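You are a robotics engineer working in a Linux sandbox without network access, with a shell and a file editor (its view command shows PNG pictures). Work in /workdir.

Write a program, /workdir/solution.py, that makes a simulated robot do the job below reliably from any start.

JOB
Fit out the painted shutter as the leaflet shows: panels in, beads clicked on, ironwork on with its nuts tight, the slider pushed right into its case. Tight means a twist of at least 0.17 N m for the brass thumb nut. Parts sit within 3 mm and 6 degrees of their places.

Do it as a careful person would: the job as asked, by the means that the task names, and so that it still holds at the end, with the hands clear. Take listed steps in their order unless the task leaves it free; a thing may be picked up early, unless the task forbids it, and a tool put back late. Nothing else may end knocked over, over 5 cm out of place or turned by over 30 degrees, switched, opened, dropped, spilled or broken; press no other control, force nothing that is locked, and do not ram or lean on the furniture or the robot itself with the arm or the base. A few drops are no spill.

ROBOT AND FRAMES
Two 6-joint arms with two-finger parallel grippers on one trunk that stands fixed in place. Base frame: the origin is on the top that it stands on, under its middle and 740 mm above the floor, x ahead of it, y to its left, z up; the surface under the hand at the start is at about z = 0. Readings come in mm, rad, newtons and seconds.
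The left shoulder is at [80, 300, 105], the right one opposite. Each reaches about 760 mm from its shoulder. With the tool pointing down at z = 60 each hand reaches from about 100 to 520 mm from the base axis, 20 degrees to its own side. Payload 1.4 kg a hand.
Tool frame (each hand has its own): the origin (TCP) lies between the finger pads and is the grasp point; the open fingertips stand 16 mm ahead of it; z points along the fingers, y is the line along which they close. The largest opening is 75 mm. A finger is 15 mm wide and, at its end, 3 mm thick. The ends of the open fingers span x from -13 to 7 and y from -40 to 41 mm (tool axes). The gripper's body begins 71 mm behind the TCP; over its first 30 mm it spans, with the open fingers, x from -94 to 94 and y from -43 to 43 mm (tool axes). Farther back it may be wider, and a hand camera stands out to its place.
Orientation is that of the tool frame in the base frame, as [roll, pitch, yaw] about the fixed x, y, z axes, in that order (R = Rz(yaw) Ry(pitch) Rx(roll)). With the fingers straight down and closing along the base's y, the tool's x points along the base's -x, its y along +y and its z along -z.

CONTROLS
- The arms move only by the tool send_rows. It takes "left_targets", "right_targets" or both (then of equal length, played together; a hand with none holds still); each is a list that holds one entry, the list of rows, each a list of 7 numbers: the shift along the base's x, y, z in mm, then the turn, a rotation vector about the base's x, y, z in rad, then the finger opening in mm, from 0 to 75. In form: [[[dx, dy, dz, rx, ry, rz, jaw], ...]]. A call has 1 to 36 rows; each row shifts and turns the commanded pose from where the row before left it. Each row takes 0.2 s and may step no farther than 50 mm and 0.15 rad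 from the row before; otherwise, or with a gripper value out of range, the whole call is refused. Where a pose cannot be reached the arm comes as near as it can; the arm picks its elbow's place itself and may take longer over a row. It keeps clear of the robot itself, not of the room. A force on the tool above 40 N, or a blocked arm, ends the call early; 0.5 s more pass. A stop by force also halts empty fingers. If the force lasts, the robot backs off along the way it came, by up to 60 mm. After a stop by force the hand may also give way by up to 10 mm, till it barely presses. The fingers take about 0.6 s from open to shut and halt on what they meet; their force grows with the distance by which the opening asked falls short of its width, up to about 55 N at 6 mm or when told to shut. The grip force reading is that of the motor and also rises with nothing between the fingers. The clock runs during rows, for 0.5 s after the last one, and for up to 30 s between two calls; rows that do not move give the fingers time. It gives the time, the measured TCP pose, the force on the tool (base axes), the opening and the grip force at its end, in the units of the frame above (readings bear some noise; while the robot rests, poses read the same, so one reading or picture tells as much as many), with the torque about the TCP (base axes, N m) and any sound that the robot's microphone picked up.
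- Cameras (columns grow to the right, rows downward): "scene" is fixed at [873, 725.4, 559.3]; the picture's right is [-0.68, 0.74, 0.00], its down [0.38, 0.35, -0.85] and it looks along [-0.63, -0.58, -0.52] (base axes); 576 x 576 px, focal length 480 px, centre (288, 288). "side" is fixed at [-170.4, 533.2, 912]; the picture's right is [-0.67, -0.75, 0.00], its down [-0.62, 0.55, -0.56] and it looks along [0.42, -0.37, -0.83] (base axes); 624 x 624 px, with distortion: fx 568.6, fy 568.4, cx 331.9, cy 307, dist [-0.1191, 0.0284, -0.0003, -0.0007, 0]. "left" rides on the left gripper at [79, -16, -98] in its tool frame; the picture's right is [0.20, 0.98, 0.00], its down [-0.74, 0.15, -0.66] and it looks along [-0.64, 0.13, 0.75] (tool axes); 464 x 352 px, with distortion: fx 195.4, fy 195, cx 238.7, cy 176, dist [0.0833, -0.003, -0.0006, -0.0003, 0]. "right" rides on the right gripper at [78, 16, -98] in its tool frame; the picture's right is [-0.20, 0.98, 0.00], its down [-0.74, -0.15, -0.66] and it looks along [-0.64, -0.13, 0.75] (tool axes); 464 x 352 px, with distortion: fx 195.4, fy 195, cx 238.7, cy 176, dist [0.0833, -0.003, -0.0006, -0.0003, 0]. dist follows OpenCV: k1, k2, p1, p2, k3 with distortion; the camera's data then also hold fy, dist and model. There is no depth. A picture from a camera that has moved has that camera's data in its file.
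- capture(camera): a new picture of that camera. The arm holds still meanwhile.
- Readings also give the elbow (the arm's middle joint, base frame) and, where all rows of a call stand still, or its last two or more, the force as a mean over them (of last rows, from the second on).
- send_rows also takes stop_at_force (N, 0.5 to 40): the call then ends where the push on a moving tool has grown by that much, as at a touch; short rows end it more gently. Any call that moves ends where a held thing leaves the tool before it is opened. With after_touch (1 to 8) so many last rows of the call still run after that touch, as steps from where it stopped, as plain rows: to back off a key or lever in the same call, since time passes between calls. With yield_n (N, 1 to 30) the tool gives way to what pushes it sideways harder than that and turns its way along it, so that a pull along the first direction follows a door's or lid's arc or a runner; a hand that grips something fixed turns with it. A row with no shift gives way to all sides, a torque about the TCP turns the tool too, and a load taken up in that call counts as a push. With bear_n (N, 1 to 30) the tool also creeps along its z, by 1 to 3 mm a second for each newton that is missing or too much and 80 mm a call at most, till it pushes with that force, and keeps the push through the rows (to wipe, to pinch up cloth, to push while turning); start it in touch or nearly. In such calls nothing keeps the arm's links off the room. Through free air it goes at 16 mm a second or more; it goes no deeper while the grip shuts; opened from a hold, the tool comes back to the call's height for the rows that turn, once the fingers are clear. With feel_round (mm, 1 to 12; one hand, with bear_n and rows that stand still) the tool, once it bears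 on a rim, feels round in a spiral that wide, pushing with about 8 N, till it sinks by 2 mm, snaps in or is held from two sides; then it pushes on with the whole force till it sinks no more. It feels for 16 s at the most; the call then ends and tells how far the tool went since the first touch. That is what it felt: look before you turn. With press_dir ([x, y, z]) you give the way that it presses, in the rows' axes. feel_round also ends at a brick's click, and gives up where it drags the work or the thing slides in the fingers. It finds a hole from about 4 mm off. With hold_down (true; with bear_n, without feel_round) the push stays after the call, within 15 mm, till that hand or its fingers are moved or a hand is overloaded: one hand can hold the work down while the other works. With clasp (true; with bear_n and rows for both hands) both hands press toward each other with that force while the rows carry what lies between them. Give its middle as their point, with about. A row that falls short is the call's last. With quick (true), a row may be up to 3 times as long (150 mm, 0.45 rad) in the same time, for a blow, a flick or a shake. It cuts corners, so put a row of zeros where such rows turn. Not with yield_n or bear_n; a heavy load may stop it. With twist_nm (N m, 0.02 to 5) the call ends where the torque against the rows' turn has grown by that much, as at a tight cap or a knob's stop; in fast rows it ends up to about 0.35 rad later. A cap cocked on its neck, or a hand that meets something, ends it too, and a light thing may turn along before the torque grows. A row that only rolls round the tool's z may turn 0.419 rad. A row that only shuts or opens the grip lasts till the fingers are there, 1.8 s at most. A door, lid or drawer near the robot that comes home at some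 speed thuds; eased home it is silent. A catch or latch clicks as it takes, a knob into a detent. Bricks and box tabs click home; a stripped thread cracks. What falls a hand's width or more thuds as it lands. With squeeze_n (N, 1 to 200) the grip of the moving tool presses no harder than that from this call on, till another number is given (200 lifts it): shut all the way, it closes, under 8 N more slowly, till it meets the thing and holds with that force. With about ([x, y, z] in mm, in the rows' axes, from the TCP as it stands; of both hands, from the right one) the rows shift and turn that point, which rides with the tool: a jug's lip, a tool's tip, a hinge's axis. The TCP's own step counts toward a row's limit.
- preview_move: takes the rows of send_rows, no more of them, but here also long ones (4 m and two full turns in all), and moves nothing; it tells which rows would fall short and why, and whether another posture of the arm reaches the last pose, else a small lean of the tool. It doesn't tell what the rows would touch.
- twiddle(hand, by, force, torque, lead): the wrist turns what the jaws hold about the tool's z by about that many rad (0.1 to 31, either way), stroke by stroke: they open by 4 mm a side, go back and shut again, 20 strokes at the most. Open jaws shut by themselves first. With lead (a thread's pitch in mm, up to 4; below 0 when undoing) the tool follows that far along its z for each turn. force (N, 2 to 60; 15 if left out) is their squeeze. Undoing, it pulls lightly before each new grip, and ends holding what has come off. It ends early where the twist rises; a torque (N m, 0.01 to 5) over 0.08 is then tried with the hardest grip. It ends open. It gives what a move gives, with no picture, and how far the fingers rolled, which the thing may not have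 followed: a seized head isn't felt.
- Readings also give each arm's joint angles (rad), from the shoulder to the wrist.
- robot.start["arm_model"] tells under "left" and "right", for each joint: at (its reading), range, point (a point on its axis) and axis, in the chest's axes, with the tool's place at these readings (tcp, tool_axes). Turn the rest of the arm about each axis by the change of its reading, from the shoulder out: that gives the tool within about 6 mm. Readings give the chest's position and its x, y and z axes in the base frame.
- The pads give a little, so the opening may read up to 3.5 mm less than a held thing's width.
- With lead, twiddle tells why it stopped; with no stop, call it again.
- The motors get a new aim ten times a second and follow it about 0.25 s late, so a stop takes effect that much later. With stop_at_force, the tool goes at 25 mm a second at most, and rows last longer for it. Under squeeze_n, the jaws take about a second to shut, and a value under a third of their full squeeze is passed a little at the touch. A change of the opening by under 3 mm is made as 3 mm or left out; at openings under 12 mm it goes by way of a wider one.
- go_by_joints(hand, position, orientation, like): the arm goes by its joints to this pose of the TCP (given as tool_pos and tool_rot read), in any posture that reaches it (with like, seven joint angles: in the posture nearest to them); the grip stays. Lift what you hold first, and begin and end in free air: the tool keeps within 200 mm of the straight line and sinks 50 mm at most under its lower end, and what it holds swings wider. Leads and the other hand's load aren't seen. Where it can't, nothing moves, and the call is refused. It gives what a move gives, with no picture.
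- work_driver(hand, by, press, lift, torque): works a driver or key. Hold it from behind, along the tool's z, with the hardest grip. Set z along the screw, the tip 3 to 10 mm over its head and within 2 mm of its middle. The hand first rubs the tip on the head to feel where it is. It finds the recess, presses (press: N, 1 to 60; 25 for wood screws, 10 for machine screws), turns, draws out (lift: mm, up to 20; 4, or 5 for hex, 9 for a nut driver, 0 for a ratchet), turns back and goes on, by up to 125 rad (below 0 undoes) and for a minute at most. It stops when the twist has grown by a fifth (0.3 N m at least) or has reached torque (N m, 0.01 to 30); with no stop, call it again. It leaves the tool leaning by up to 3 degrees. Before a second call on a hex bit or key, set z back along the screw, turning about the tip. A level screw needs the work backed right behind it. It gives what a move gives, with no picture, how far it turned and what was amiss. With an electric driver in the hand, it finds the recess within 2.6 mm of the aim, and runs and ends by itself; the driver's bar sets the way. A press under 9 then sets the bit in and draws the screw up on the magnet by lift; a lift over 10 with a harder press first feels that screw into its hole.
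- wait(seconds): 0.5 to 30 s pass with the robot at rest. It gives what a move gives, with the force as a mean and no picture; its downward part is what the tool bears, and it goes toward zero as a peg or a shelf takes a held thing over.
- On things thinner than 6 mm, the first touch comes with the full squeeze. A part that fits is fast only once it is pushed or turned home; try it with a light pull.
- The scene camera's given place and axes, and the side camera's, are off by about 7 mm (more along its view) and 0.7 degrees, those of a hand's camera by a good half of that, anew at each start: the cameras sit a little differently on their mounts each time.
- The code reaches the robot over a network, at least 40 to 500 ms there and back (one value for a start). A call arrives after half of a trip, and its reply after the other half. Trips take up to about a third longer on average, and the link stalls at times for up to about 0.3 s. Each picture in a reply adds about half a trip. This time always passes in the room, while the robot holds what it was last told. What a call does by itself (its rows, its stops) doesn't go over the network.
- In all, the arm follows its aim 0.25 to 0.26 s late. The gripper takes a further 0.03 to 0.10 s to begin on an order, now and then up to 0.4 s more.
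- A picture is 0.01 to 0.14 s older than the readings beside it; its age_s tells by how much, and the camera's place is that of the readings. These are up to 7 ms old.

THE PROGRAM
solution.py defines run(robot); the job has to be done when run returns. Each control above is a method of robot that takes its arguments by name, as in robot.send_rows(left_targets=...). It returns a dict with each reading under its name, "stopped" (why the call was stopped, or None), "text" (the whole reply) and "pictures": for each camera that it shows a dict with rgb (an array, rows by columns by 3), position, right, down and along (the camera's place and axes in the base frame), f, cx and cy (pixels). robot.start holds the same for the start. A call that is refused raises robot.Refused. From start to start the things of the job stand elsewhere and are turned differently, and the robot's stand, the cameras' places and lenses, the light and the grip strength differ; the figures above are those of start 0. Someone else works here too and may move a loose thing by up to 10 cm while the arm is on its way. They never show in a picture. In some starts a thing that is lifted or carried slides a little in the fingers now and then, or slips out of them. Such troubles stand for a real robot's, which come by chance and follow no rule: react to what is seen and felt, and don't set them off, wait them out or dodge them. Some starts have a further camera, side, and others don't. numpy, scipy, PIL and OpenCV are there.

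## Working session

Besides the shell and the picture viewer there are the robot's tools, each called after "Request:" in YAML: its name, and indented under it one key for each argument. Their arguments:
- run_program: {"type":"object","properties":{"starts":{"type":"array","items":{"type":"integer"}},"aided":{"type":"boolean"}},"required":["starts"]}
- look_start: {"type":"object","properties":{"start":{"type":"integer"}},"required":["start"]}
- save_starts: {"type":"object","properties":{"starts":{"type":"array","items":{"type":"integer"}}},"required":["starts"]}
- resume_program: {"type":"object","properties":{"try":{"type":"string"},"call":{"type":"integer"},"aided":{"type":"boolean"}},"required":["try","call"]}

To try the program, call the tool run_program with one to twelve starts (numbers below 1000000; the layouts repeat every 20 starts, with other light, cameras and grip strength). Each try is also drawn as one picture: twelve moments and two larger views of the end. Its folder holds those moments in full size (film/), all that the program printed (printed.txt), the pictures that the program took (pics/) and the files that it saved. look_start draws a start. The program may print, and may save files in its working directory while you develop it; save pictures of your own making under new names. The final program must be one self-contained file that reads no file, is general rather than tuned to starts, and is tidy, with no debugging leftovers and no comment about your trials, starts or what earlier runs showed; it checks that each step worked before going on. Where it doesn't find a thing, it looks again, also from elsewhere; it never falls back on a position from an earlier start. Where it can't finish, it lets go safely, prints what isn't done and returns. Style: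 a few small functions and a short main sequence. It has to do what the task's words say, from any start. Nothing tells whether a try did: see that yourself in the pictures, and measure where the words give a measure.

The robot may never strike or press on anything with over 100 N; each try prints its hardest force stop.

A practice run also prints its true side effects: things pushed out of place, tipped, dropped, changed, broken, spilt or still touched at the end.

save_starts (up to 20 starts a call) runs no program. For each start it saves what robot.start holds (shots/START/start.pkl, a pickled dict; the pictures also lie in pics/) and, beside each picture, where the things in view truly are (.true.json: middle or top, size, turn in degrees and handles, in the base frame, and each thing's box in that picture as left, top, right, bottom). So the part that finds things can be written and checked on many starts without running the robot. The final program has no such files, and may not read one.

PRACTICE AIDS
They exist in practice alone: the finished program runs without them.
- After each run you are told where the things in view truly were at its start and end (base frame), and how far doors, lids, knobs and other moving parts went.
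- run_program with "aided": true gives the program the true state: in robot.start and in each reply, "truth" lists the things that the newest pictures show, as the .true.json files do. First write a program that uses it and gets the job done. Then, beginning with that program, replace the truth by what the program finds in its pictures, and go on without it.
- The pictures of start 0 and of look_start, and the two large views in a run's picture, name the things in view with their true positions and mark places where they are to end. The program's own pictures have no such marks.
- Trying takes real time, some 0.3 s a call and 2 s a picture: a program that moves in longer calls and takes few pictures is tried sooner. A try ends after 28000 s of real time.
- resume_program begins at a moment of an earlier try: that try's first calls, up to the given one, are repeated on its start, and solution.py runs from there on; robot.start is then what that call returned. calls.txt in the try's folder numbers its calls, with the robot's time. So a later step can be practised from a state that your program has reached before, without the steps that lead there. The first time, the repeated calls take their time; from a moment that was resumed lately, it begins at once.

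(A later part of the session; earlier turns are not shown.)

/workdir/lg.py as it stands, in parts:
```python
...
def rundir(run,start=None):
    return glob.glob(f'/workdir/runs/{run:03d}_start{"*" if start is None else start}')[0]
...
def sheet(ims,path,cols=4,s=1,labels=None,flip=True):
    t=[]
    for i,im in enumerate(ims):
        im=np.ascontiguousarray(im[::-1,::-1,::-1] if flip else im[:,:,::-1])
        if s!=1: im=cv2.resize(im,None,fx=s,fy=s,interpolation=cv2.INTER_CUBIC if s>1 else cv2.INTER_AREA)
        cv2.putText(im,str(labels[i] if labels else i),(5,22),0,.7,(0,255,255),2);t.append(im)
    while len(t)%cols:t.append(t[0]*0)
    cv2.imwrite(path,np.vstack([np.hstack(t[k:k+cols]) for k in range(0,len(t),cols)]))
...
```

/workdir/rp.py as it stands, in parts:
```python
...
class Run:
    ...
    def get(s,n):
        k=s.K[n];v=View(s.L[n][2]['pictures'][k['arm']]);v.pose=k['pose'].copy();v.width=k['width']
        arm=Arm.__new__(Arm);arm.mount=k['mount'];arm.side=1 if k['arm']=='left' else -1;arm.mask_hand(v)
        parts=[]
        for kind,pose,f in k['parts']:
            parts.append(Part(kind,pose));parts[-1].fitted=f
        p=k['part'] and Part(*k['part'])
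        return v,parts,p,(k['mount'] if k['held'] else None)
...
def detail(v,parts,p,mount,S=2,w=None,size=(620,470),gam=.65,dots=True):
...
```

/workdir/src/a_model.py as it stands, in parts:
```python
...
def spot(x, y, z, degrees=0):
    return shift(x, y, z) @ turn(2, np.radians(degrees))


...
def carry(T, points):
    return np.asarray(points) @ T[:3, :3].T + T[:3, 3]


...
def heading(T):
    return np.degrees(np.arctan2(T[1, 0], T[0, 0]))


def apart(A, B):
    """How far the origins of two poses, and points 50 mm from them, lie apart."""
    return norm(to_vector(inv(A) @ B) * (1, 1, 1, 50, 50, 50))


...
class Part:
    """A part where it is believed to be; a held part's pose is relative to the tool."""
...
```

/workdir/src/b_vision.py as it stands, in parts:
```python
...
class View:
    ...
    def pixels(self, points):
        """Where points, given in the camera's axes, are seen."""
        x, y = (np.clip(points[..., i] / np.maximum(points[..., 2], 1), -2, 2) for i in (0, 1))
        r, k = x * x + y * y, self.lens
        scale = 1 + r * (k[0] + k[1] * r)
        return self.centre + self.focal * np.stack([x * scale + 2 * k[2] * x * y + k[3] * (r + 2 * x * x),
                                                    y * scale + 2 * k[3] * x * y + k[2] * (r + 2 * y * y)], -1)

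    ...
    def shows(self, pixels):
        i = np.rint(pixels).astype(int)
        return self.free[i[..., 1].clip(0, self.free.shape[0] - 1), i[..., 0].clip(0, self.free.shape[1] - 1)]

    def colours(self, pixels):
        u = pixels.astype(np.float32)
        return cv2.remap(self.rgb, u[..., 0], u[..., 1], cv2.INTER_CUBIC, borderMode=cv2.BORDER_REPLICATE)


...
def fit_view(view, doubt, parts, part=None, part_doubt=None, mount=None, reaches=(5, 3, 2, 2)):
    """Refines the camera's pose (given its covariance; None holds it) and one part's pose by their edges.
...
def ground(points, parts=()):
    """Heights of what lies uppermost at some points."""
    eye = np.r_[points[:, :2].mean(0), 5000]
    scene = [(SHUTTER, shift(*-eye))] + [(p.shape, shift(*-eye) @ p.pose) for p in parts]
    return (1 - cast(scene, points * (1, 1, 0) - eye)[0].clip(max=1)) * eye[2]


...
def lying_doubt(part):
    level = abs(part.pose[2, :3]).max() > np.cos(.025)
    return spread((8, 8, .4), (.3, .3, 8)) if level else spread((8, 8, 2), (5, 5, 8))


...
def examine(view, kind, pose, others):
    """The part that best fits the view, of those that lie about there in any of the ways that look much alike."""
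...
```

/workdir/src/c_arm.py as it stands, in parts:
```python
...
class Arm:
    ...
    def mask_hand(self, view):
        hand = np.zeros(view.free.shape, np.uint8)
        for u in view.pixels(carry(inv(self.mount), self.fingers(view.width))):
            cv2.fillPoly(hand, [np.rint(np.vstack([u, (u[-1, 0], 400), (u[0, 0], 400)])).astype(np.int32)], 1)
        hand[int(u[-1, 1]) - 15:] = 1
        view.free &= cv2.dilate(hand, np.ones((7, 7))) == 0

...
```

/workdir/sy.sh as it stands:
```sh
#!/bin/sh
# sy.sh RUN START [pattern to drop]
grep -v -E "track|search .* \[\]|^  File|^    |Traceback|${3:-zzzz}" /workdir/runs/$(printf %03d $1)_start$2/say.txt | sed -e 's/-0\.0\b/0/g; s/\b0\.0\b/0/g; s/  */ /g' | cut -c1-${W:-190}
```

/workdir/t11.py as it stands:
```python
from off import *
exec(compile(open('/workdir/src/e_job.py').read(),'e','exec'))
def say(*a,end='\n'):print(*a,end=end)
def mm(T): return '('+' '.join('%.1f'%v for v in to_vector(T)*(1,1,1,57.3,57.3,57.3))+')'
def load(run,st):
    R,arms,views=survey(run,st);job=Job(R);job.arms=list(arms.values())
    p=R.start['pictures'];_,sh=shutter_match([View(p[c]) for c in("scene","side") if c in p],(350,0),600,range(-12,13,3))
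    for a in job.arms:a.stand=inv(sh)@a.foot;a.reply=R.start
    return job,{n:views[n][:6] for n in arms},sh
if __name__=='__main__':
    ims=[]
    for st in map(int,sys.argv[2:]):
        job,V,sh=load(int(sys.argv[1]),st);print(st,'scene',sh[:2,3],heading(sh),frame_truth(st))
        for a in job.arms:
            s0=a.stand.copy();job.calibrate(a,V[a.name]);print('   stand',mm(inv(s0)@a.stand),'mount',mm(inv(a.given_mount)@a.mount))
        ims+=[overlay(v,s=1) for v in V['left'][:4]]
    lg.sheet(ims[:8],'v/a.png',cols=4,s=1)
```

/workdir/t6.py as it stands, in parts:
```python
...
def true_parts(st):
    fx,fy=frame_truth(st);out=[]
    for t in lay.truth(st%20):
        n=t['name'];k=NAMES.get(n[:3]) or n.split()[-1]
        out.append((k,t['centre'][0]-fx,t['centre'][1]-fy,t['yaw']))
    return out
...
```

View /workdir/v/a.png

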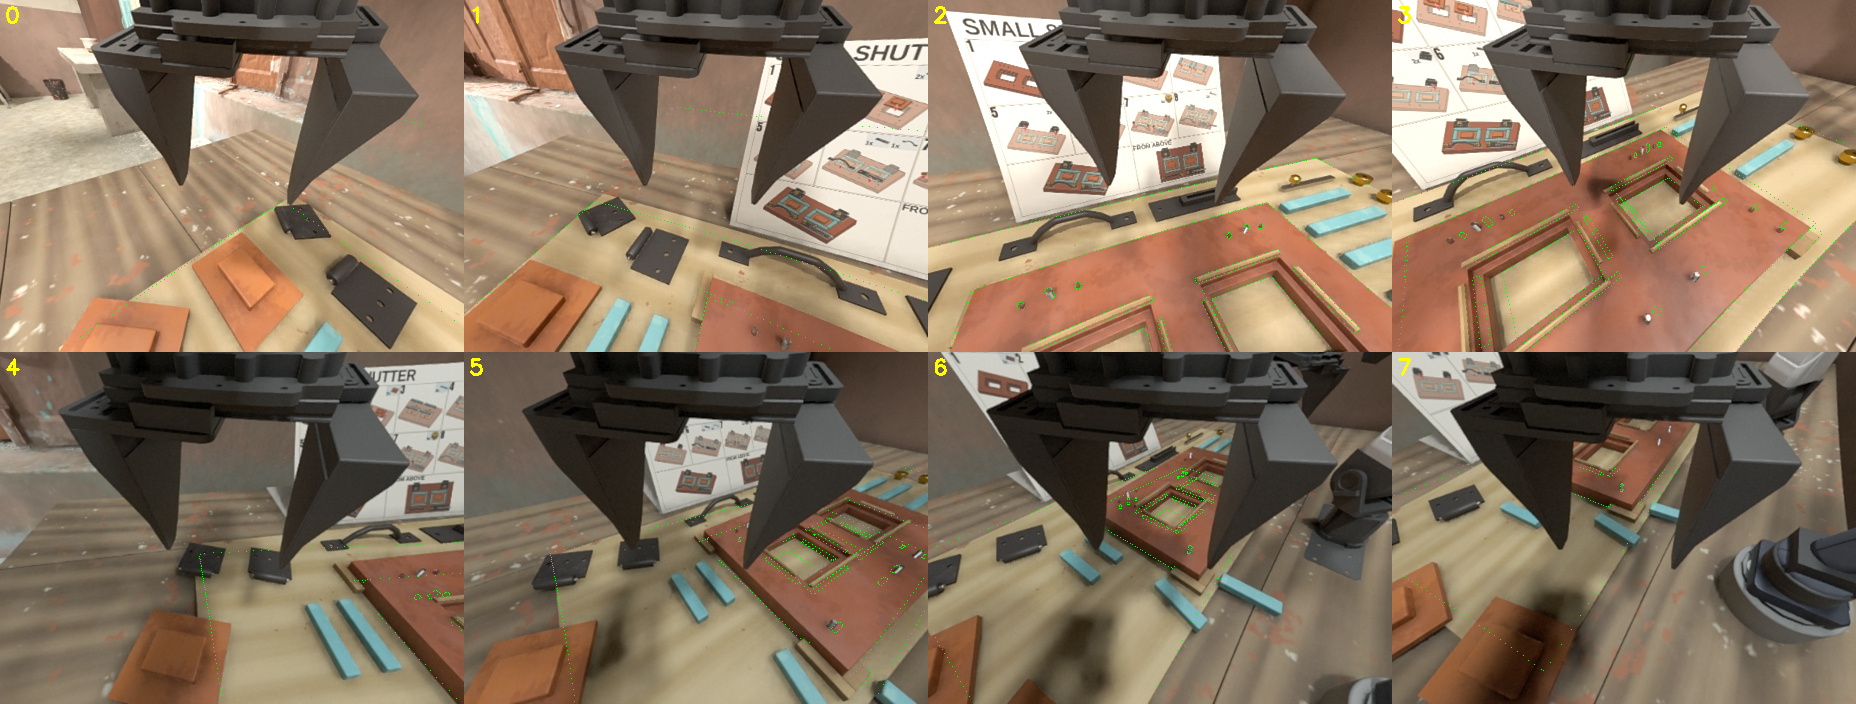

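```bash
cd /workdir && cat > t12.py <<'EOF'
from rp import *
run=int(sys.argv[1])
for st in map(int,sys.argv[2:]):
    r=Run(run,st);K=list(r.K.values())[12:]
    a=np.array([k['agreement'] for k in K]);d=np.array([apart(k['pose0'],k['pose']) for k in K])
    print(st,len(K),'agree pct',np.percentile(a,[0,10,50,90]).round(2).tolist(),'step',np.percentile(d,[50,90,100]),'low:',' '.join('%d%s:%.2f/%.0f'%(k['n'],k['arm'][0],k['agreement'],x) for k,x in zip(K,d) if k['agreement']<.4)[:260])
EOF
python t12.py 7 0 1 2 3 5 7 8 10 15 19
```

```text
0 60 agree pct [0.37, 0.61, 0.76, 0.81] step [0.8 1.4 2.7] low: 169l:0.37/1
1 26 agree pct [0.23, 0.55, 0.79, 0.84] step [0.9 2.7 3.6] low: 111r:0.23/1
2 15 agree pct [0.54, 0.66, 0.74, 0.78] step [0.8 2.3 2.7] low: 
3 12 agree pct [0.44, 0.54, 0.71, 0.75] step [1.1 2.4 3.1] low: 
5 24 agree pct [0.64, 0.7, 0.8, 0.84] step [0.5 1.2 2.1] low: 
7 63 agree pct [0.57, 0.69, 0.76, 0.83] step [0.7 1.1 2.2] low: 
8 24 agree pct [0.54, 0.61, 0.76, 0.8] step [0.7 1.9 2.9] low: 
10 27 agree pct [0.49, 0.7, 0.78, 0.8] step [0.6 1.3 2.3] low: 
15 48 agree pct [0.23, 0.7, 0.81, 0.85] step [1.  2.1 5.4] low: 104r:0.23/0
19 41 agree pct [0.66, 0.71, 0.79, 0.82] step [0.7 1.1 1.5] low: 
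```

```bash
cd /workdir && cat t6.py | head -40; cat lay.py; python - <<'EOF'
import pickle
L=pickle.load(open('/workdir/runs/007_start0/log.pkl','rb'))
for t in L[0][2]['truth'][:30]: print(t)
EOF
```

```text
from t3 import *
NAMES={'ora':'panel','lon':'long bead','sho':'short bead','tow':'slider','bra':'nut'}
def true_parts(st):
    fx,fy=frame_truth(st);out=[]
    for t in lay.truth(st%20):
        n=t['name'];k=NAMES.get(n[:3]) or n.split()[-1]
        out.append((k,t['centre'][0]-fx,t['centre'][1]-fy,t['yaw']))
    return out
if __name__=='__main__':
  st=int(sys.argv[1]);R,arms,views=calib(4,st,False);T=true_parts(st)
  for i,v in enumerate(views['left']+views['right']):
    t=time.time();out=[]
    mid=v.pose[:2,3]+v.pose[:2,2]*200
    for kind in PLANS:
        for p in detect(v,kind,mid,280):
            if p.score<.3 or not p.whole:continue
            d,a=min([(np.hypot(x-p.pose[0,3],y-p.pose[1,3]),(heading(p.pose)-yaw+180)%360-180) for k,x,y,yaw in T if k==kind])
            out.append('%s %.2f %s'%(kind[:5],p.score,'ok%.1f/%.0f'%(d,a) if d<8 else 'X(%d,%d)'%tuple(p.pose[:2,3])))
    if out:print(i,'%.1fs'%(time.time()-t),'; '.join(out))
import glob,json,collections,numpy as np,cv2
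def truth(i):
    th={}
    for f in glob.glob(f'shots/{i}/pics/*.true.json'):
        for t in json.load(open(f))['things']:
            th[(t['name'],tuple(t['centre']))]=t
    return list(th.values())
if __name__=='__main__':
  tiles=[]
  for i in range(20):
    T=truth(i)
    S=0.34
    im=np.full((240,520,3),255,np.uint8)
    P=lambda x,y:(int(260-y*S),int(220-x*S))
    for y in (300,-300):
        cv2.circle(im,P(60,y),5,(0,0,0),-1); cv2.circle(im,P(60,y),int(500*S),(200,200,200),1)
    for t in T:
        c=np.array(t['centre'][:2]);a=np.radians(t['yaw']);R=np.array([[np.cos(a),-np.sin(a)],[np.sin(a),np.cos(a)]])
        q=[c+R@(np.array(t['size'][:2])*k/2) for k in np.array([[1,1],[1,-1],[-1,-1],[-1,1]])]
        col={'ora':(0,120,255),'bla':(0,0,0),'lon':(200,200,0),'sho':(200,200,0),'tow':(120,120,120),'bra':(0,200,200)}[t['name'][:3]]
        cv2.polylines(im,[np.array([P(*p) for p in q])],True,col,1)
    cv2.putText(im,str(i),(5,20),0,.7,(0,0,255),2);cv2.rectangle(im,(0,0),(519,239),(0,0,0))
    tiles.append(im)
    print(i,[(int(t['centre'][0]),int(t['centre'][1]),int(t['yaw'])) for t in T if t['name'][:3] in('lon','bra','tow')], [t['tilt'] for t in T if t['tilt']])
  cv2.imwrite('v/lay.png',np.vstack([np.hstack(tiles[k:k+4]) for k in range(0,20,4)]))
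{'name': 'orange shutter panel', 'centre': [219.0, 464.0, 20.0], 'size': [110.0, 90.0, 22.0], 'yaw': -128.0, 'tilt': 0, 'foot_top_z': [9.0, 31.0]}
{'name': 'orange shutter panel', 'centre': [364.0, 495.0, 20.0], 'size': [110.0, 90.0, 22.0], 'yaw': 170.0, 'tilt': 0, 'foot_top_z': [9.0, 31.0]}
{'name': 'black shutter hinge', 'centre': [495.0, 479.0, 17.0], 'size': [72.0, 74.0, 16.0], 'yaw': 46.0, 'tilt': 0, 'foot_top_z': [9.0, 25.0]}
{'name': 'black shutter hinge', 'centre': [512.0, 339.0, 17.0], 'size': [72.0, 74.0, 16.0], 'yaw': 35.0, 'tilt': 0, 'foot_top_z': [9.0, 25.0]}
{'name': 'black bow handle', 'centre': [512.0, 170.0, 31.0], 'size': [190.0, 26.0, 44.0], 'yaw': -90.0, 'tilt': 0, 'foot_top_z': [9.0, 53.0]}
{'name': 'black tower bolt case', 'centre': [512.0, -39.0, 18.0], 'size': [168.0, 44.0, 18.0], 'yaw': -90.0, 'tilt': 0, 'foot_top_z': [9.0, 27.0]}
{'name': 'tower bolt slider', 'centre': [512.0, -252.0, 26.0], 'size': [125.0, 16.0, 34.0], 'yaw': -90.0, 'tilt': 0, 'foot_top_z': [9.0, 43.0]}
{'name': 'long teal bead strip', 'centre': [302.0, -240.0, 16.0], 'size': [138.0, 18.0, 14.0], 'yaw': -90.0, 'tilt': 0, 'foot_top_z': [9.0, 23.0]}
{'name': 'long teal bead strip', 'centre': [350.0, -240.0, 16.0], 'size': [138.0, 18.0, 14.0], 'yaw': -90.0, 'tilt': 0, 'foot_top_z': [9.0, 23.0]}
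{'name': 'long teal bead strip', 'centre': [398.0, -240.0, 16.0], 'size': [138.0, 18.0, 14.0], 'yaw': -90.0, 'tilt': 0, 'foot_top_z': [9.0, 23.0]}
{'name': 'long teal bead strip', 'centre': [446.0, -240.0, 16.0], 'size': [138.0, 18.0, 14.0], 'yaw': -90.0, 'tilt': 0, 'foot_top_z': [9.0, 23.0]}
{'name': 'short teal bead strip', 'centre': [206.0, 350.0, 16.0], 'size': [18.0, 80.0, 14.0], 'yaw': -86.0, 'tilt': 0, 'foot_top_z': [9.0, 23.0]}
{'name': 'short teal bead strip', 'centre': [239.0, 308.0, 16.0], 'size': [18.0, 80.0, 14.0], 'yaw': -90.0, 'tilt': 0, 'foot_top_z': [9.0, 23.0]}
{'name': 'short teal bead strip', 'centre': [394.0, 374.0, 16.0], 'size': [18.0, 80.0, 14.0], 'yaw': -43.0, 'tilt': 0, 'foot_top_z': [9.0, 23.0]}
{'name': 'short teal bead strip', 'centre': [361.0, 308.0, 16.0], 'size': [18.0, 80.0, 14.0], 'yaw': -90.0, 'tilt': 0, 'foot_top_z': [9.0, 23.0]}
{'name': 'brass thumb nut', 'centre': [215.0, -307.0, 19.0], 'size': [24.0, 24.0, 20.0], 'yaw': 72.0, 'tilt': 0, 'foot_top_z': [9.0, 29.0]}
```

```bash
cd /workdir && cat > t13.py <<'EOF'
from t11 import *
from t6 import true_parts
import builtins
run=int(sys.argv[1]);ims=[]
for st in map(int,sys.argv[2:]):
    r=pickle.load(open(lg.rundir(run,st)+'/looks.pkl','rb'))[:12];job,V,sh=load(run,st);S=pickle.load(open(lg.rundir(run,st)+'/snaps.pkl','rb'))
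    if not S: continue
    P=S[min(S)]['parts'];vs=V['left']+V['right'];ns=sorted(k['n'] for k in r);K={k['n']:k for k in r}
    for v,n in zip(vs,ns):
        v.pose=K[n]['pose'];a=job.arms[n>ns[5]];a.mount=K[n]['mount'];a.mask_hand(v)
    for k,x,y,yaw in true_parts(st):
        if min([np.hypot(x-p[0,3],y-p[1,3]) for kk,p,_,_ in P if kk==k]+[99])>10:
            part=Part(k,spot(x,y,ground(np.array([[x,y,0.]]))[0],yaw+(90 if k=='short bead' else 0)));out=[]
            for i,v in enumerate(vs):
                c=carry(inv(v.pose)@part.pose,part.shape.skin);vis=(v.shows(v.pixels(c))&(c[:,2]>20)).mean()
                if vis>.3:
                    f=examine(v,k,part.pose,[]);out.append('%d:vis%.2f s%.2f%s d%.0f'%(i,vis,f.score,'' if f.whole else 'N',norm(c.mean(0))))
            print(st,k,'%.0f %.0f %.0f'%(x,y,yaw),' | '.join(out))
EOF
python t13.py 7 0 1 3 5 7 8 10 15
```

```text
0 short bead -121 285 -86 4:vis0.82 s0.88N d229 | 8:vis1.00 s0.80 d549
1 short bead -201 202 2 9:vis0.70 s0.87 d449
3 short bead -171 183 -29 8:vis1.00 s0.45 d500
10 short bead -127 271 65 4:vis0.78 s0.89N d232 | 8:vis0.38 s0.71N d471
15 short bead -88 243 -90 4:vis0.85 s0.73N d236 | 8:vis0.95 s0.80N d521 | 9:vis0.53 s0.17N d563
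15 short bead 34 243 -90 4:vis0.90 s0.81N d276 | 10:vis0.50 s0.04N d632
15 nut -103 -367 -166 3:vis1.00 s0.86 d491 | 10:vis0.47 s0.62N d227
```

```bash
cd /workdir && cat > t14.py <<'EOF'
from rp import *
r=Run(7,15);ims=[]
for n in (29,32):
    v,parts,p,m=r.get(n);ims.append(detail(v,parts,p,m,w=300,dots=False))
    for d in (0,180):
        q=Part('case',p.pose@spot(0,0,0,d));fit_view(v,None,parts,q,lying_doubt(q));print(n,d,q.score,heading(q.pose));ims.append(detail(v,parts,q,m,w=300))
lg.sheet(ims,'v/a.png',cols=3)
EOF
python t14.py
```

```text
29 0 0.7041217805650254 -90.02225517689548
29 180 0.6585463921879922 90.00156169215501
32 0 0.402296055809107 89.9410139783481
32 180 0.7810468838974105 -90.05829841885149
```

View /workdir/v/a.png

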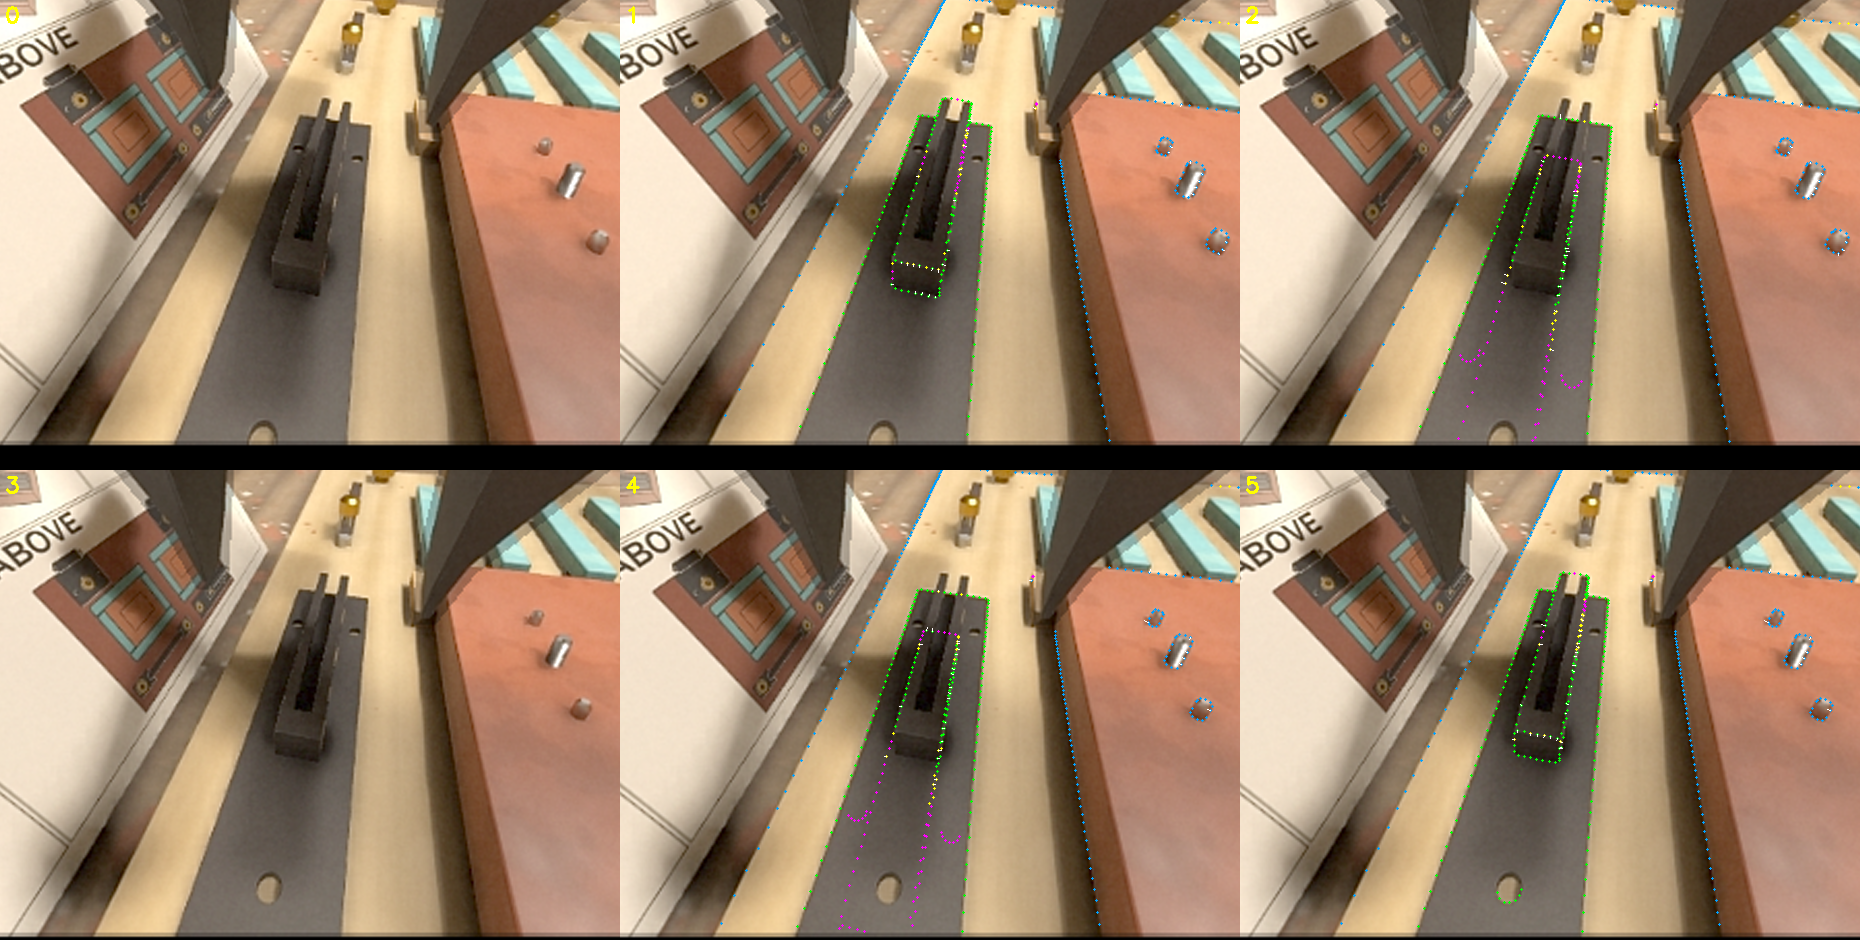

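```bash
cd /workdir && cat > t14.py <<'EOF'
from rp import *
ims=[];lab=[]
for st,ns in ((15,(86,88,118,120,196,214,234,246)),(2,(31,33,35,37)),(19,(29,57,59,61,63,65))):
    r=Run(7,st)
    for n in ns:
        if n not in r.K or not r.K[n]['part']:continue
        v,parts,p,m=r.get(n);ims.append(detail(v,parts,p,m,w=90 if st==15 else 170,dots=False,size=(300,260)));lab.append('%d:%d'%(st,n))
lg.sheet(ims,'v/a.png',cols=6,labels=lab)
EOF
python t14.py;  W=150 ./sy.sh 7 19 "turned|hover" | tail -42
```

```text
 view 35 270 0 0.90 0.89 (-88.2 243.6 9.0 -0.1 0 -0.1)
 view 37 270 35 0.88 0.88 (-88.1 243.6 9.0 0 0 -0.2)
topple 37 5.1016912206014 left 0 18 (0 166.1 50.3 117.0 0 0)
 near 0.80 [-88.8 243.5 22.5] at grip (-0.4 -0.7 0.6 -0.2 0.2 0.2) width 17.0 (-0.4 -0.7 1.4 -0.4 0.1 0.3)
 set down (-0.4 0.6 1.5 -1.3 0.3 -1.0) F[-0.9 1.9 4.7] w17.0 
 lies 55 0.70 (-0.2 -6.5 -2.4 -27.1 0.3 0)
 now (-0.2 171.2 45.6 89.9 0.2 0.3)
 view 57 0 0 0.79 0.71 (-0.7 171.5 46.0 89.9 0.2 0.3)
 view 59 0 35 0.76 0.69 (-0.3 171.4 45.9 89.9 0.3 0.3)
 view 61 90 0 0.86 0.78 (-0.7 171.5 46.0 90.0 0.3 0.3)
 view 63 90 35 0.88 0.80 (-0.5 171.6 45.9 90.1 0.4 0.4)
 view 65 270 0 0.89 0.80 (-0.5 171.4 46.0 89.9 0.2 0.2)
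 view 67 270 35 0.81 0.72 (-0.6 171.5 45.9 90.0 0.3 0.3)
topple 67 6.7989043576651795 left 20 14 (0 156.2 40.9 -33.3 0 0)
 near 0.74 [ -0.3 157.4 46.4] at grip (0.2 1.0 -0.4 0.2 0 -0.1) width 12.9 (0.3 1.1 0 0.2 0.1 0.1)
 set down (0 1.0 2.2 1.5 0.5 -0.4) F[-0.4 -0.3 4.4] w12.9 
 lies 87 0.25 (3.5 10.0 12.5 123.3 -0.7 -1.1)
 now (3.5 171.5 45.8 90.0 -0.8 -0.8)
 view 89 0 0 0.20 0.85 (-1.0 158.3 36.9 0 -0.1 0.3)
 view 91 0 35 0.85 0.84 (-0.6 158.0 36.9 0 -0.1 0.4)
 view 93 90 0 0.82 0.81 (-0.9 158.0 37.0 0 0 -0.3)
 view 95 90 35 0.88 0.88 (-1.0 158.3 36.8 0.1 0 -0.1)
 view 97 270 0 0.86 0.85 (-0.7 157.8 36.8 -0.1 0 -0.3)
 view 99 270 35 0.89 0.88 (-0.7 158.0 36.8 0 0 -0.3)
topple 99 0 left 0 18 (0 145.0 36.7 0 0 0)
 near 0.81 [ -1.2 158. 37.5] at grip (-0.3 0 -0.9 0 0.1 -0.2) width 17.0 (0.7 -0.4 -1.5 -0.1 0.1 0)
 set down (-1.0 0.6 1.3 0.1 0.1 0) F[-0.8 1.1 -1.9] w17.0 heard: snap / row 1: FORCE
 lies 116 0.71 (0.7 2.9 -1.2 15.7 -2.2 0.1)
 now (0.7 147.9 35.5 15.7 -2.2 0.1)
 view 118 0 0 0.76 0.71 (0.9 148.0 35.4 15.8 -2.4 0)
 view 120 0 35 0.79 0.68 (3.0 147.9 33.8 14.1 -2.5 0.5)
 view 122 90 0 0.94 0.32 (-0.3 147.6 37.6 20.4 1.9 -0.8)
 view 124 90 35 0.94 0.88 (-0.3 145.6 37.5 6.9 1.8 1.1)
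 view 126 270 0 0.90 0.80 (0.3 144.6 35.9 2.3 -1.9 0.6)
 view 128 270 35 0.88 0.81 (0.1 145.4 36.1 8.2 -1.1 0.8)
short bead 128 left tilt 0 cost 0 (0.1 145.8 37.8 0.6 0.3 -0.6) -> [ 0. 145. 36.7]
 confirm 130 0.86 (-0.5 -0.7 0.1 0 0 0.5) 0.86 (-0.1 -0.7 -0.9 -0.6 -0.3 0.4)
 near 0.81 [ -0.5 145. 38.1] at grip (0.1 -0.1 0.7 -0.1 0 -0.1) width 17.0 (0.1 0.3 1.1 -0.3 0.1 -0.3)
 in? 148 (-1.1 0.1 0.8 0.3 0.2 -0.2) F[1.5 1. 8.7] w17.0 
 eased [ -0.6 145. 37.9] F[-0.3 0.9 2.2] w17.0 
 result 154 0.85 (-0.1 0.1 0.1 0 -0.1 -0.6) 0.68 (0.7 2.9 -1.2 15.7 -2.3 -0.5)
calls 154 cpu 59 wall 244 sim 242.0
```

View /workdir/v/a.png

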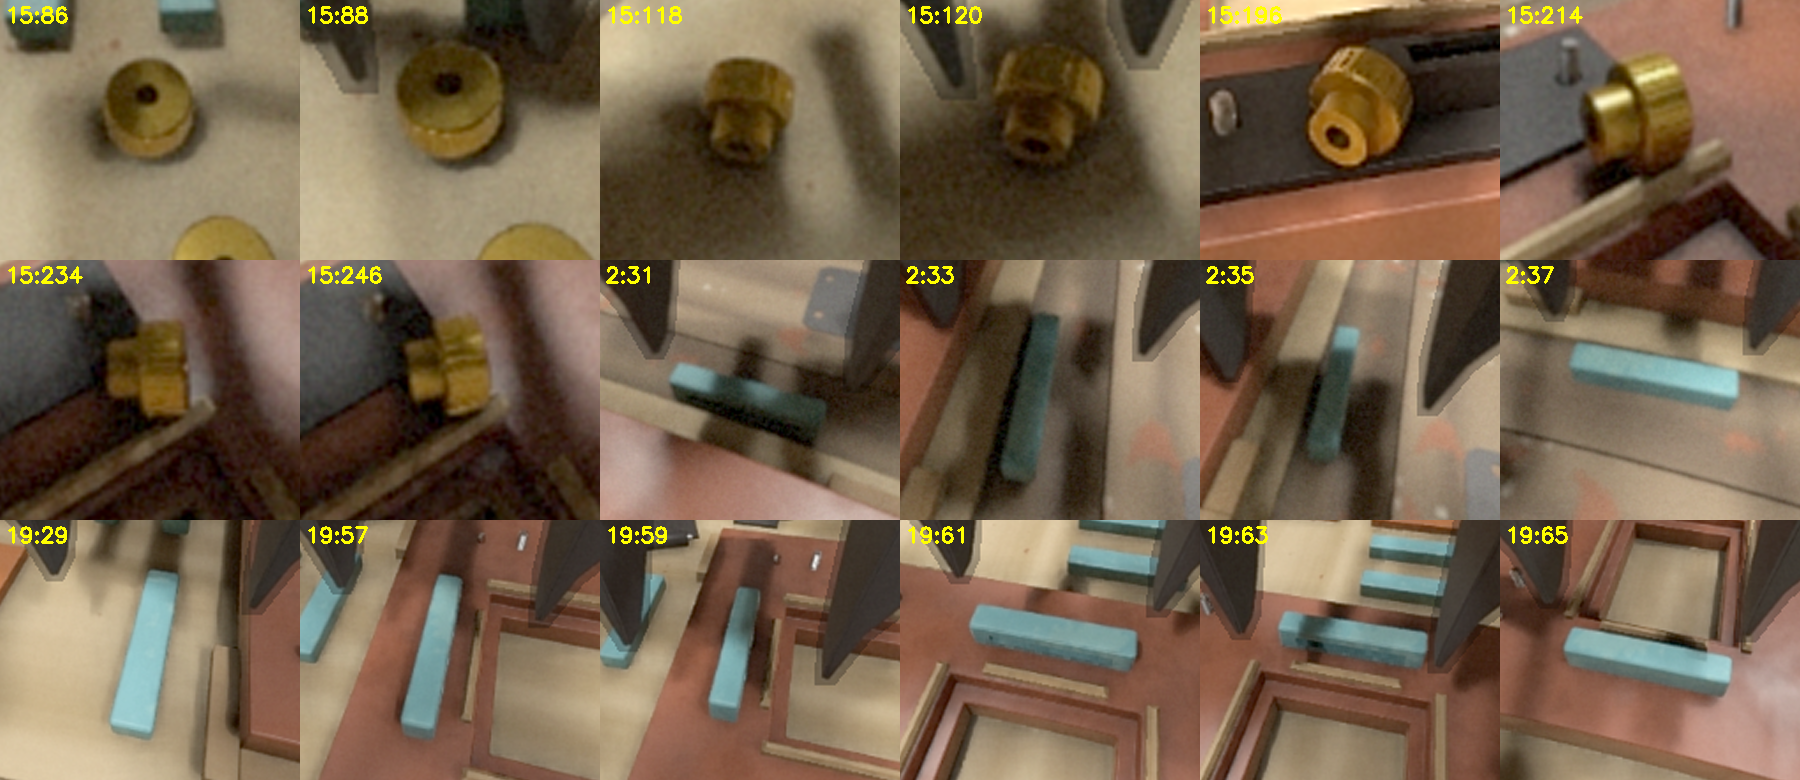

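```bash
cd /workdir && cat > t14.py <<'EOF'
from rp import *
ims=[];lab=[]
for st,ns in ((2,(31,37,39)),(19,(61,63,65,67,70,72))):
    r=Run(7,st)
    for n in ns:
        if n not in r.K or not r.K[n]['part']:continue
        v,parts,p,m=r.get(n)
        eye=carry(inv(p.pose),v.pose[:3,3])-p.shape.middle;z=13.1 if eye[2]>0 else .6
        xs,ys=np.meshgrid(np.arange(-44,44,.15),np.arange(-11,11,.15));g=np.stack([xs,ys,0*xs+z],-1)
        im=v.colours(v.pixels(carry(inv(v.pose)@p.pose,g)));c=im[30:-30,50:-50].reshape(-1,3);mu=np.median(c,0)
        ims.append(((im/mu-1)*330+128).clip(0,255).astype(np.uint8));lab.append('%d:%d %.0f'%(st,n,np.degrees(np.arctan2(abs(eye[2]),abs(eye[1])))))
lg.sheet(ims,'v/a.png',cols=3,labels=lab)
EOF
python t14.py
```

```text
(no output)
```

View /workdir/v/a.png

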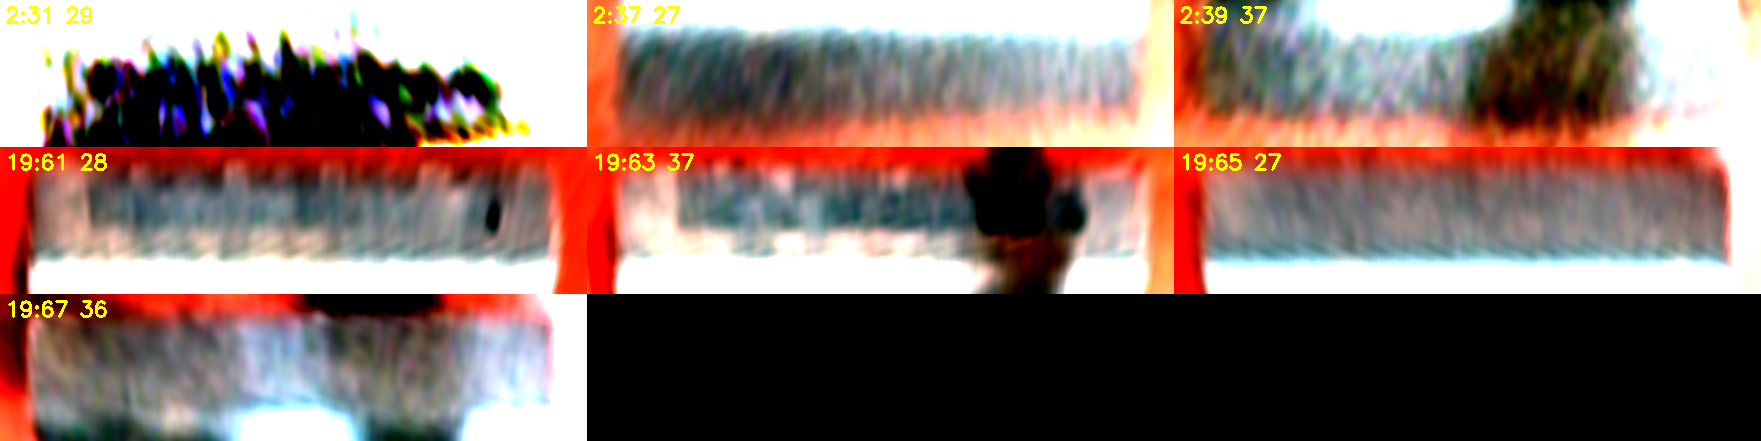

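```bash
cd /workdir && for s in 0 3 1; do W=175 ./sy.sh 7 $s | grep -E -A40 "^nut" | grep -E "in\?|eased|stroke|turned|result" | awk '/turned/{n++; if(n>1 && $3=="False" && $0 !~ /row/) next} {print}' | head -14; done; python - <<'EOF'
import pickle,numpy as np
for st in (0,3):
  L=pickle.load(open(f'/workdir/runs/007_start{st}/log.pkl','rb'))
  I=[i for i,(n,k,r) in enumerate(L) if k.get('twist_nm')]
  for i in I[2:5]+list(range(I[-1]-2,I[-1]+2)):
    n,k,r=L[i];a='left' if 'left_targets' in k else 'right'
    print(st,i,len(k[a+'_targets'][0]),k.get('twist_nm'),r['time_s'],r[a+'_moment'],r[a+'_tool_pos'],r[a+'_tool_rot'],r[a+'_gripper_width'],r[a+'_grip_force'],(r['stopped'] or '')[:170])
EOF
```

```text
 in? 79 (1.1 -0.8 5.7 -0.2 -0.7 0.1) F[-2. 2. 13.1] w22.3 
 eased [-91.3 -44.7 46.4] F[-1.3 -0.5 0.7] w22.3 
 stroke 35 3
 turned 3.7 False [-0.11, 0.03, 0.02] (2.6 -1.4 -1.3 -0.5 0.2 -0.7) F[1.2 1.3 6.5] w22.9 
 turned 43.4 False [-0.08, -0.03, 0] (-14.6 -0.3 1.3 0.7 -3.7 2.7) F[0.3 1.1 0.4] w3.4 row 12: the held thing left the tool
 turned 43.5 True [0.03, 0.01, -0.01] (-2.0 -0.5 -1.2 -0.1 0 -3.0) F[0.1 1.6 2.3] w22.3 row 4: the torque grew by the amount asked
 result 109 0.51 (0.1 0.5 0.1 0 0 0) 0.51 (0.2 0.4 0.5 0 0 0.4)
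 in? 135 (-8.6 -0.5 3.4 0.4 -3.3 -0.2) F[ 0.4 -6.5 -2.9] w14.9 
 eased [ -94.5 -149.6 49. ] F[ 1.6 -6.1 -4.6] w14.9 
 result 142 0.18 (0.5 1.0 0 0 0 -0.8) 0.41 (-1.7 2.9 14.2 0 0 0.1)
 in? 89 (0.6 -1.9 4.3 -0.3 -0.5 0) F[-2.1 -0.5 7. ] w22.4 
 eased [ 89.8 -126. 44.7] F[-1.6 -0.4 2.1] w22.4 
 stroke 16 3
 turned 1.5 False [0, -0.02, 0] (2.0 -0.6 -0.6 0 -0.6 -0.3) F[-0.8 -1.5 4.3] w22.7 
 turned 41.8 False [0.01, 0, 0.01] (-14.1 0.8 2.2 0.1 -3.6 -0.2) F[-1. -0.1 -2.5] w0.0 row 7: the held thing left the tool
 turned 41.9 True [-0.07, 0.04, -0.05] (-1.2 -1.0 -0.6 -0.1 -0.2 -1.0) F[1.3 1.2 3.7] w23.0 row 4: the torque grew by the amount asked
 result 143 0.60 (-0.2 -0.3 0 0 0 0) 0.60 (-0.2 -0.4 0.2 0 0 0.3)
 in? 127 (-0.5 -2.6 9.6 -0.5 -0.7 0.1) F[ 0. 0.9 11.4] w22.2 
 in? 128 (-2.5 -0.6 9.7 -1.6 -1.2 -0.5) F[ 0.1 -1.4 6.4] w22.2 went since the first touch: [-0.5, 0.3, 0]
 in? 130 (-0.9 -4.9 9.9 -2.0 -1.6 0.3) F[-1.6 1.4 12.3] w22.2 
 in? 131 (2.5 -6.8 10.5 -0.9 -1.4 -0.1) F[-0.1 2.5 8.4] w22.2 went since the first touch: [4.1, -0.4, 0]
 in? 133 (2.0 -8.8 9.1 -1.5 -1.6 -0.1) F[-1.5 1.3 10.4] w22.2 
 in? 146 (1.0 0.3 4.8 0.3 -0.7 0.1) F[0.3 1.4 9.9] w22.2 
 eased [-92. 15.7 45.4] F[-0.9 0.2 1.2] w22.2 
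 stroke 34 8
 turned 2.9 False [-0.12, -0.01, 0] (-0.2 -1.2 -1.4 -0.5 1.0 -0.4) F[0.6 0.3 8.3] w22.8 
 turned 47.4 True [0.09, -0.01, -0.03] (0 -0.6 -0.5 0 0 -0.9) F[0.9 0.6 2.1] w22.4 row 4: the torque grew by the amount asked
 result 178 0.67 (-0.4 0.5 0.1 0 0 0) 0.68 (-0.3 0.4 0.3 0 0 0.1)
0 85 13 0.12 174.4 [0.04, 0.0, 0.03] [232.4, 29.7, 76.2] [3.102, -0.038, 2.288] 22.9 12.3 
0 87 13 0.12 182.3 [0.0, 0.01, 0.06] [233.2, 29.4, 74.9] [3.103, -0.037, 2.293] 22.9 11.7 
0 89 13 0.12 190.5 [-0.06, -0.01, 0.03] [232.6, 29.7, 76.9] [3.094, -0.038, 2.293] 23.2 14.4 
0 101 13 0.12 239.5 [-0.08, -0.03, 0.0] [247.1, 27.2, 73.7] [3.094, 0.065, 2.838] 3.4 0.0 stopped in row 12 (right hand): the held thing left the tool; the commanded pose is now the measured one
0 102 12 None 242.8 [-0.02, -0.03, 0.0] [225.6, 30.5, 77.3] [-3.087, -0.017, 0.025] 36.0 0.1 
0 103 36 0.25 245.0 [0.03, 0.01, -0.01] [225.4, 30.8, 78.0] [-3.084, -0.007, -0.044] 22.3 35.4 stopped in row 4 (right hand): the torque grew by the amount asked; the commanded pose is now the measured one
0 104 1 None 246.2 [0.02, 0.0, -0.02] [225.2, 30.9, 78.0] [-3.084, -0.007, -0.044] 36.3 0.1 
3 95 7 0.12 187.5 [0.02, 0.0, 0.04] [416.1, -0.1, 74.4] [-3.073, 0.087, -2.224] 23.2 14.0 
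3 97 7 0.12 193.3 [0.14, -0.14, 0.03] [415.7, 0.1, 72.9] [-3.075, 0.084, -2.222] 22.7 13.3 
3 99 7 0.12 199.1 [0.01, 0.05, 0.03] [416.4, 0.6, 74.2] [-3.07, 0.092, -2.22] 23.5 11.4 
3 135 7 0.12 301.3 [0.01, 0.0, 0.01] [423.5, 11.0, 72.0] [-3.079, 0.146, -2.227] 0.0 16.7 stopped in row 7 (right hand): the held thing left the tool; the commanded pose is now the measured one
3 136 8 None 304.0 [-0.01, 0.0, -0.01] [412.6, -4.3, 74.9] [-3.114, -0.054, -0.407] 35.9 0.1 
3 137 31 0.25 306.2 [-0.07, 0.04, -0.05] [412.8, -1.9, 75.9] [-3.107, -0.047, -0.506] 23.0 36.4 stopped in row 4 (right hand): the torque grew by the amount asked; the commanded pose is now the measured one
3 138 1 None 307.3 [-0.03, -0.01, -0.03] [412.7, -2.2, 75.5] [-3.109, -0.047, -0.502] 35.9 0.1 
```

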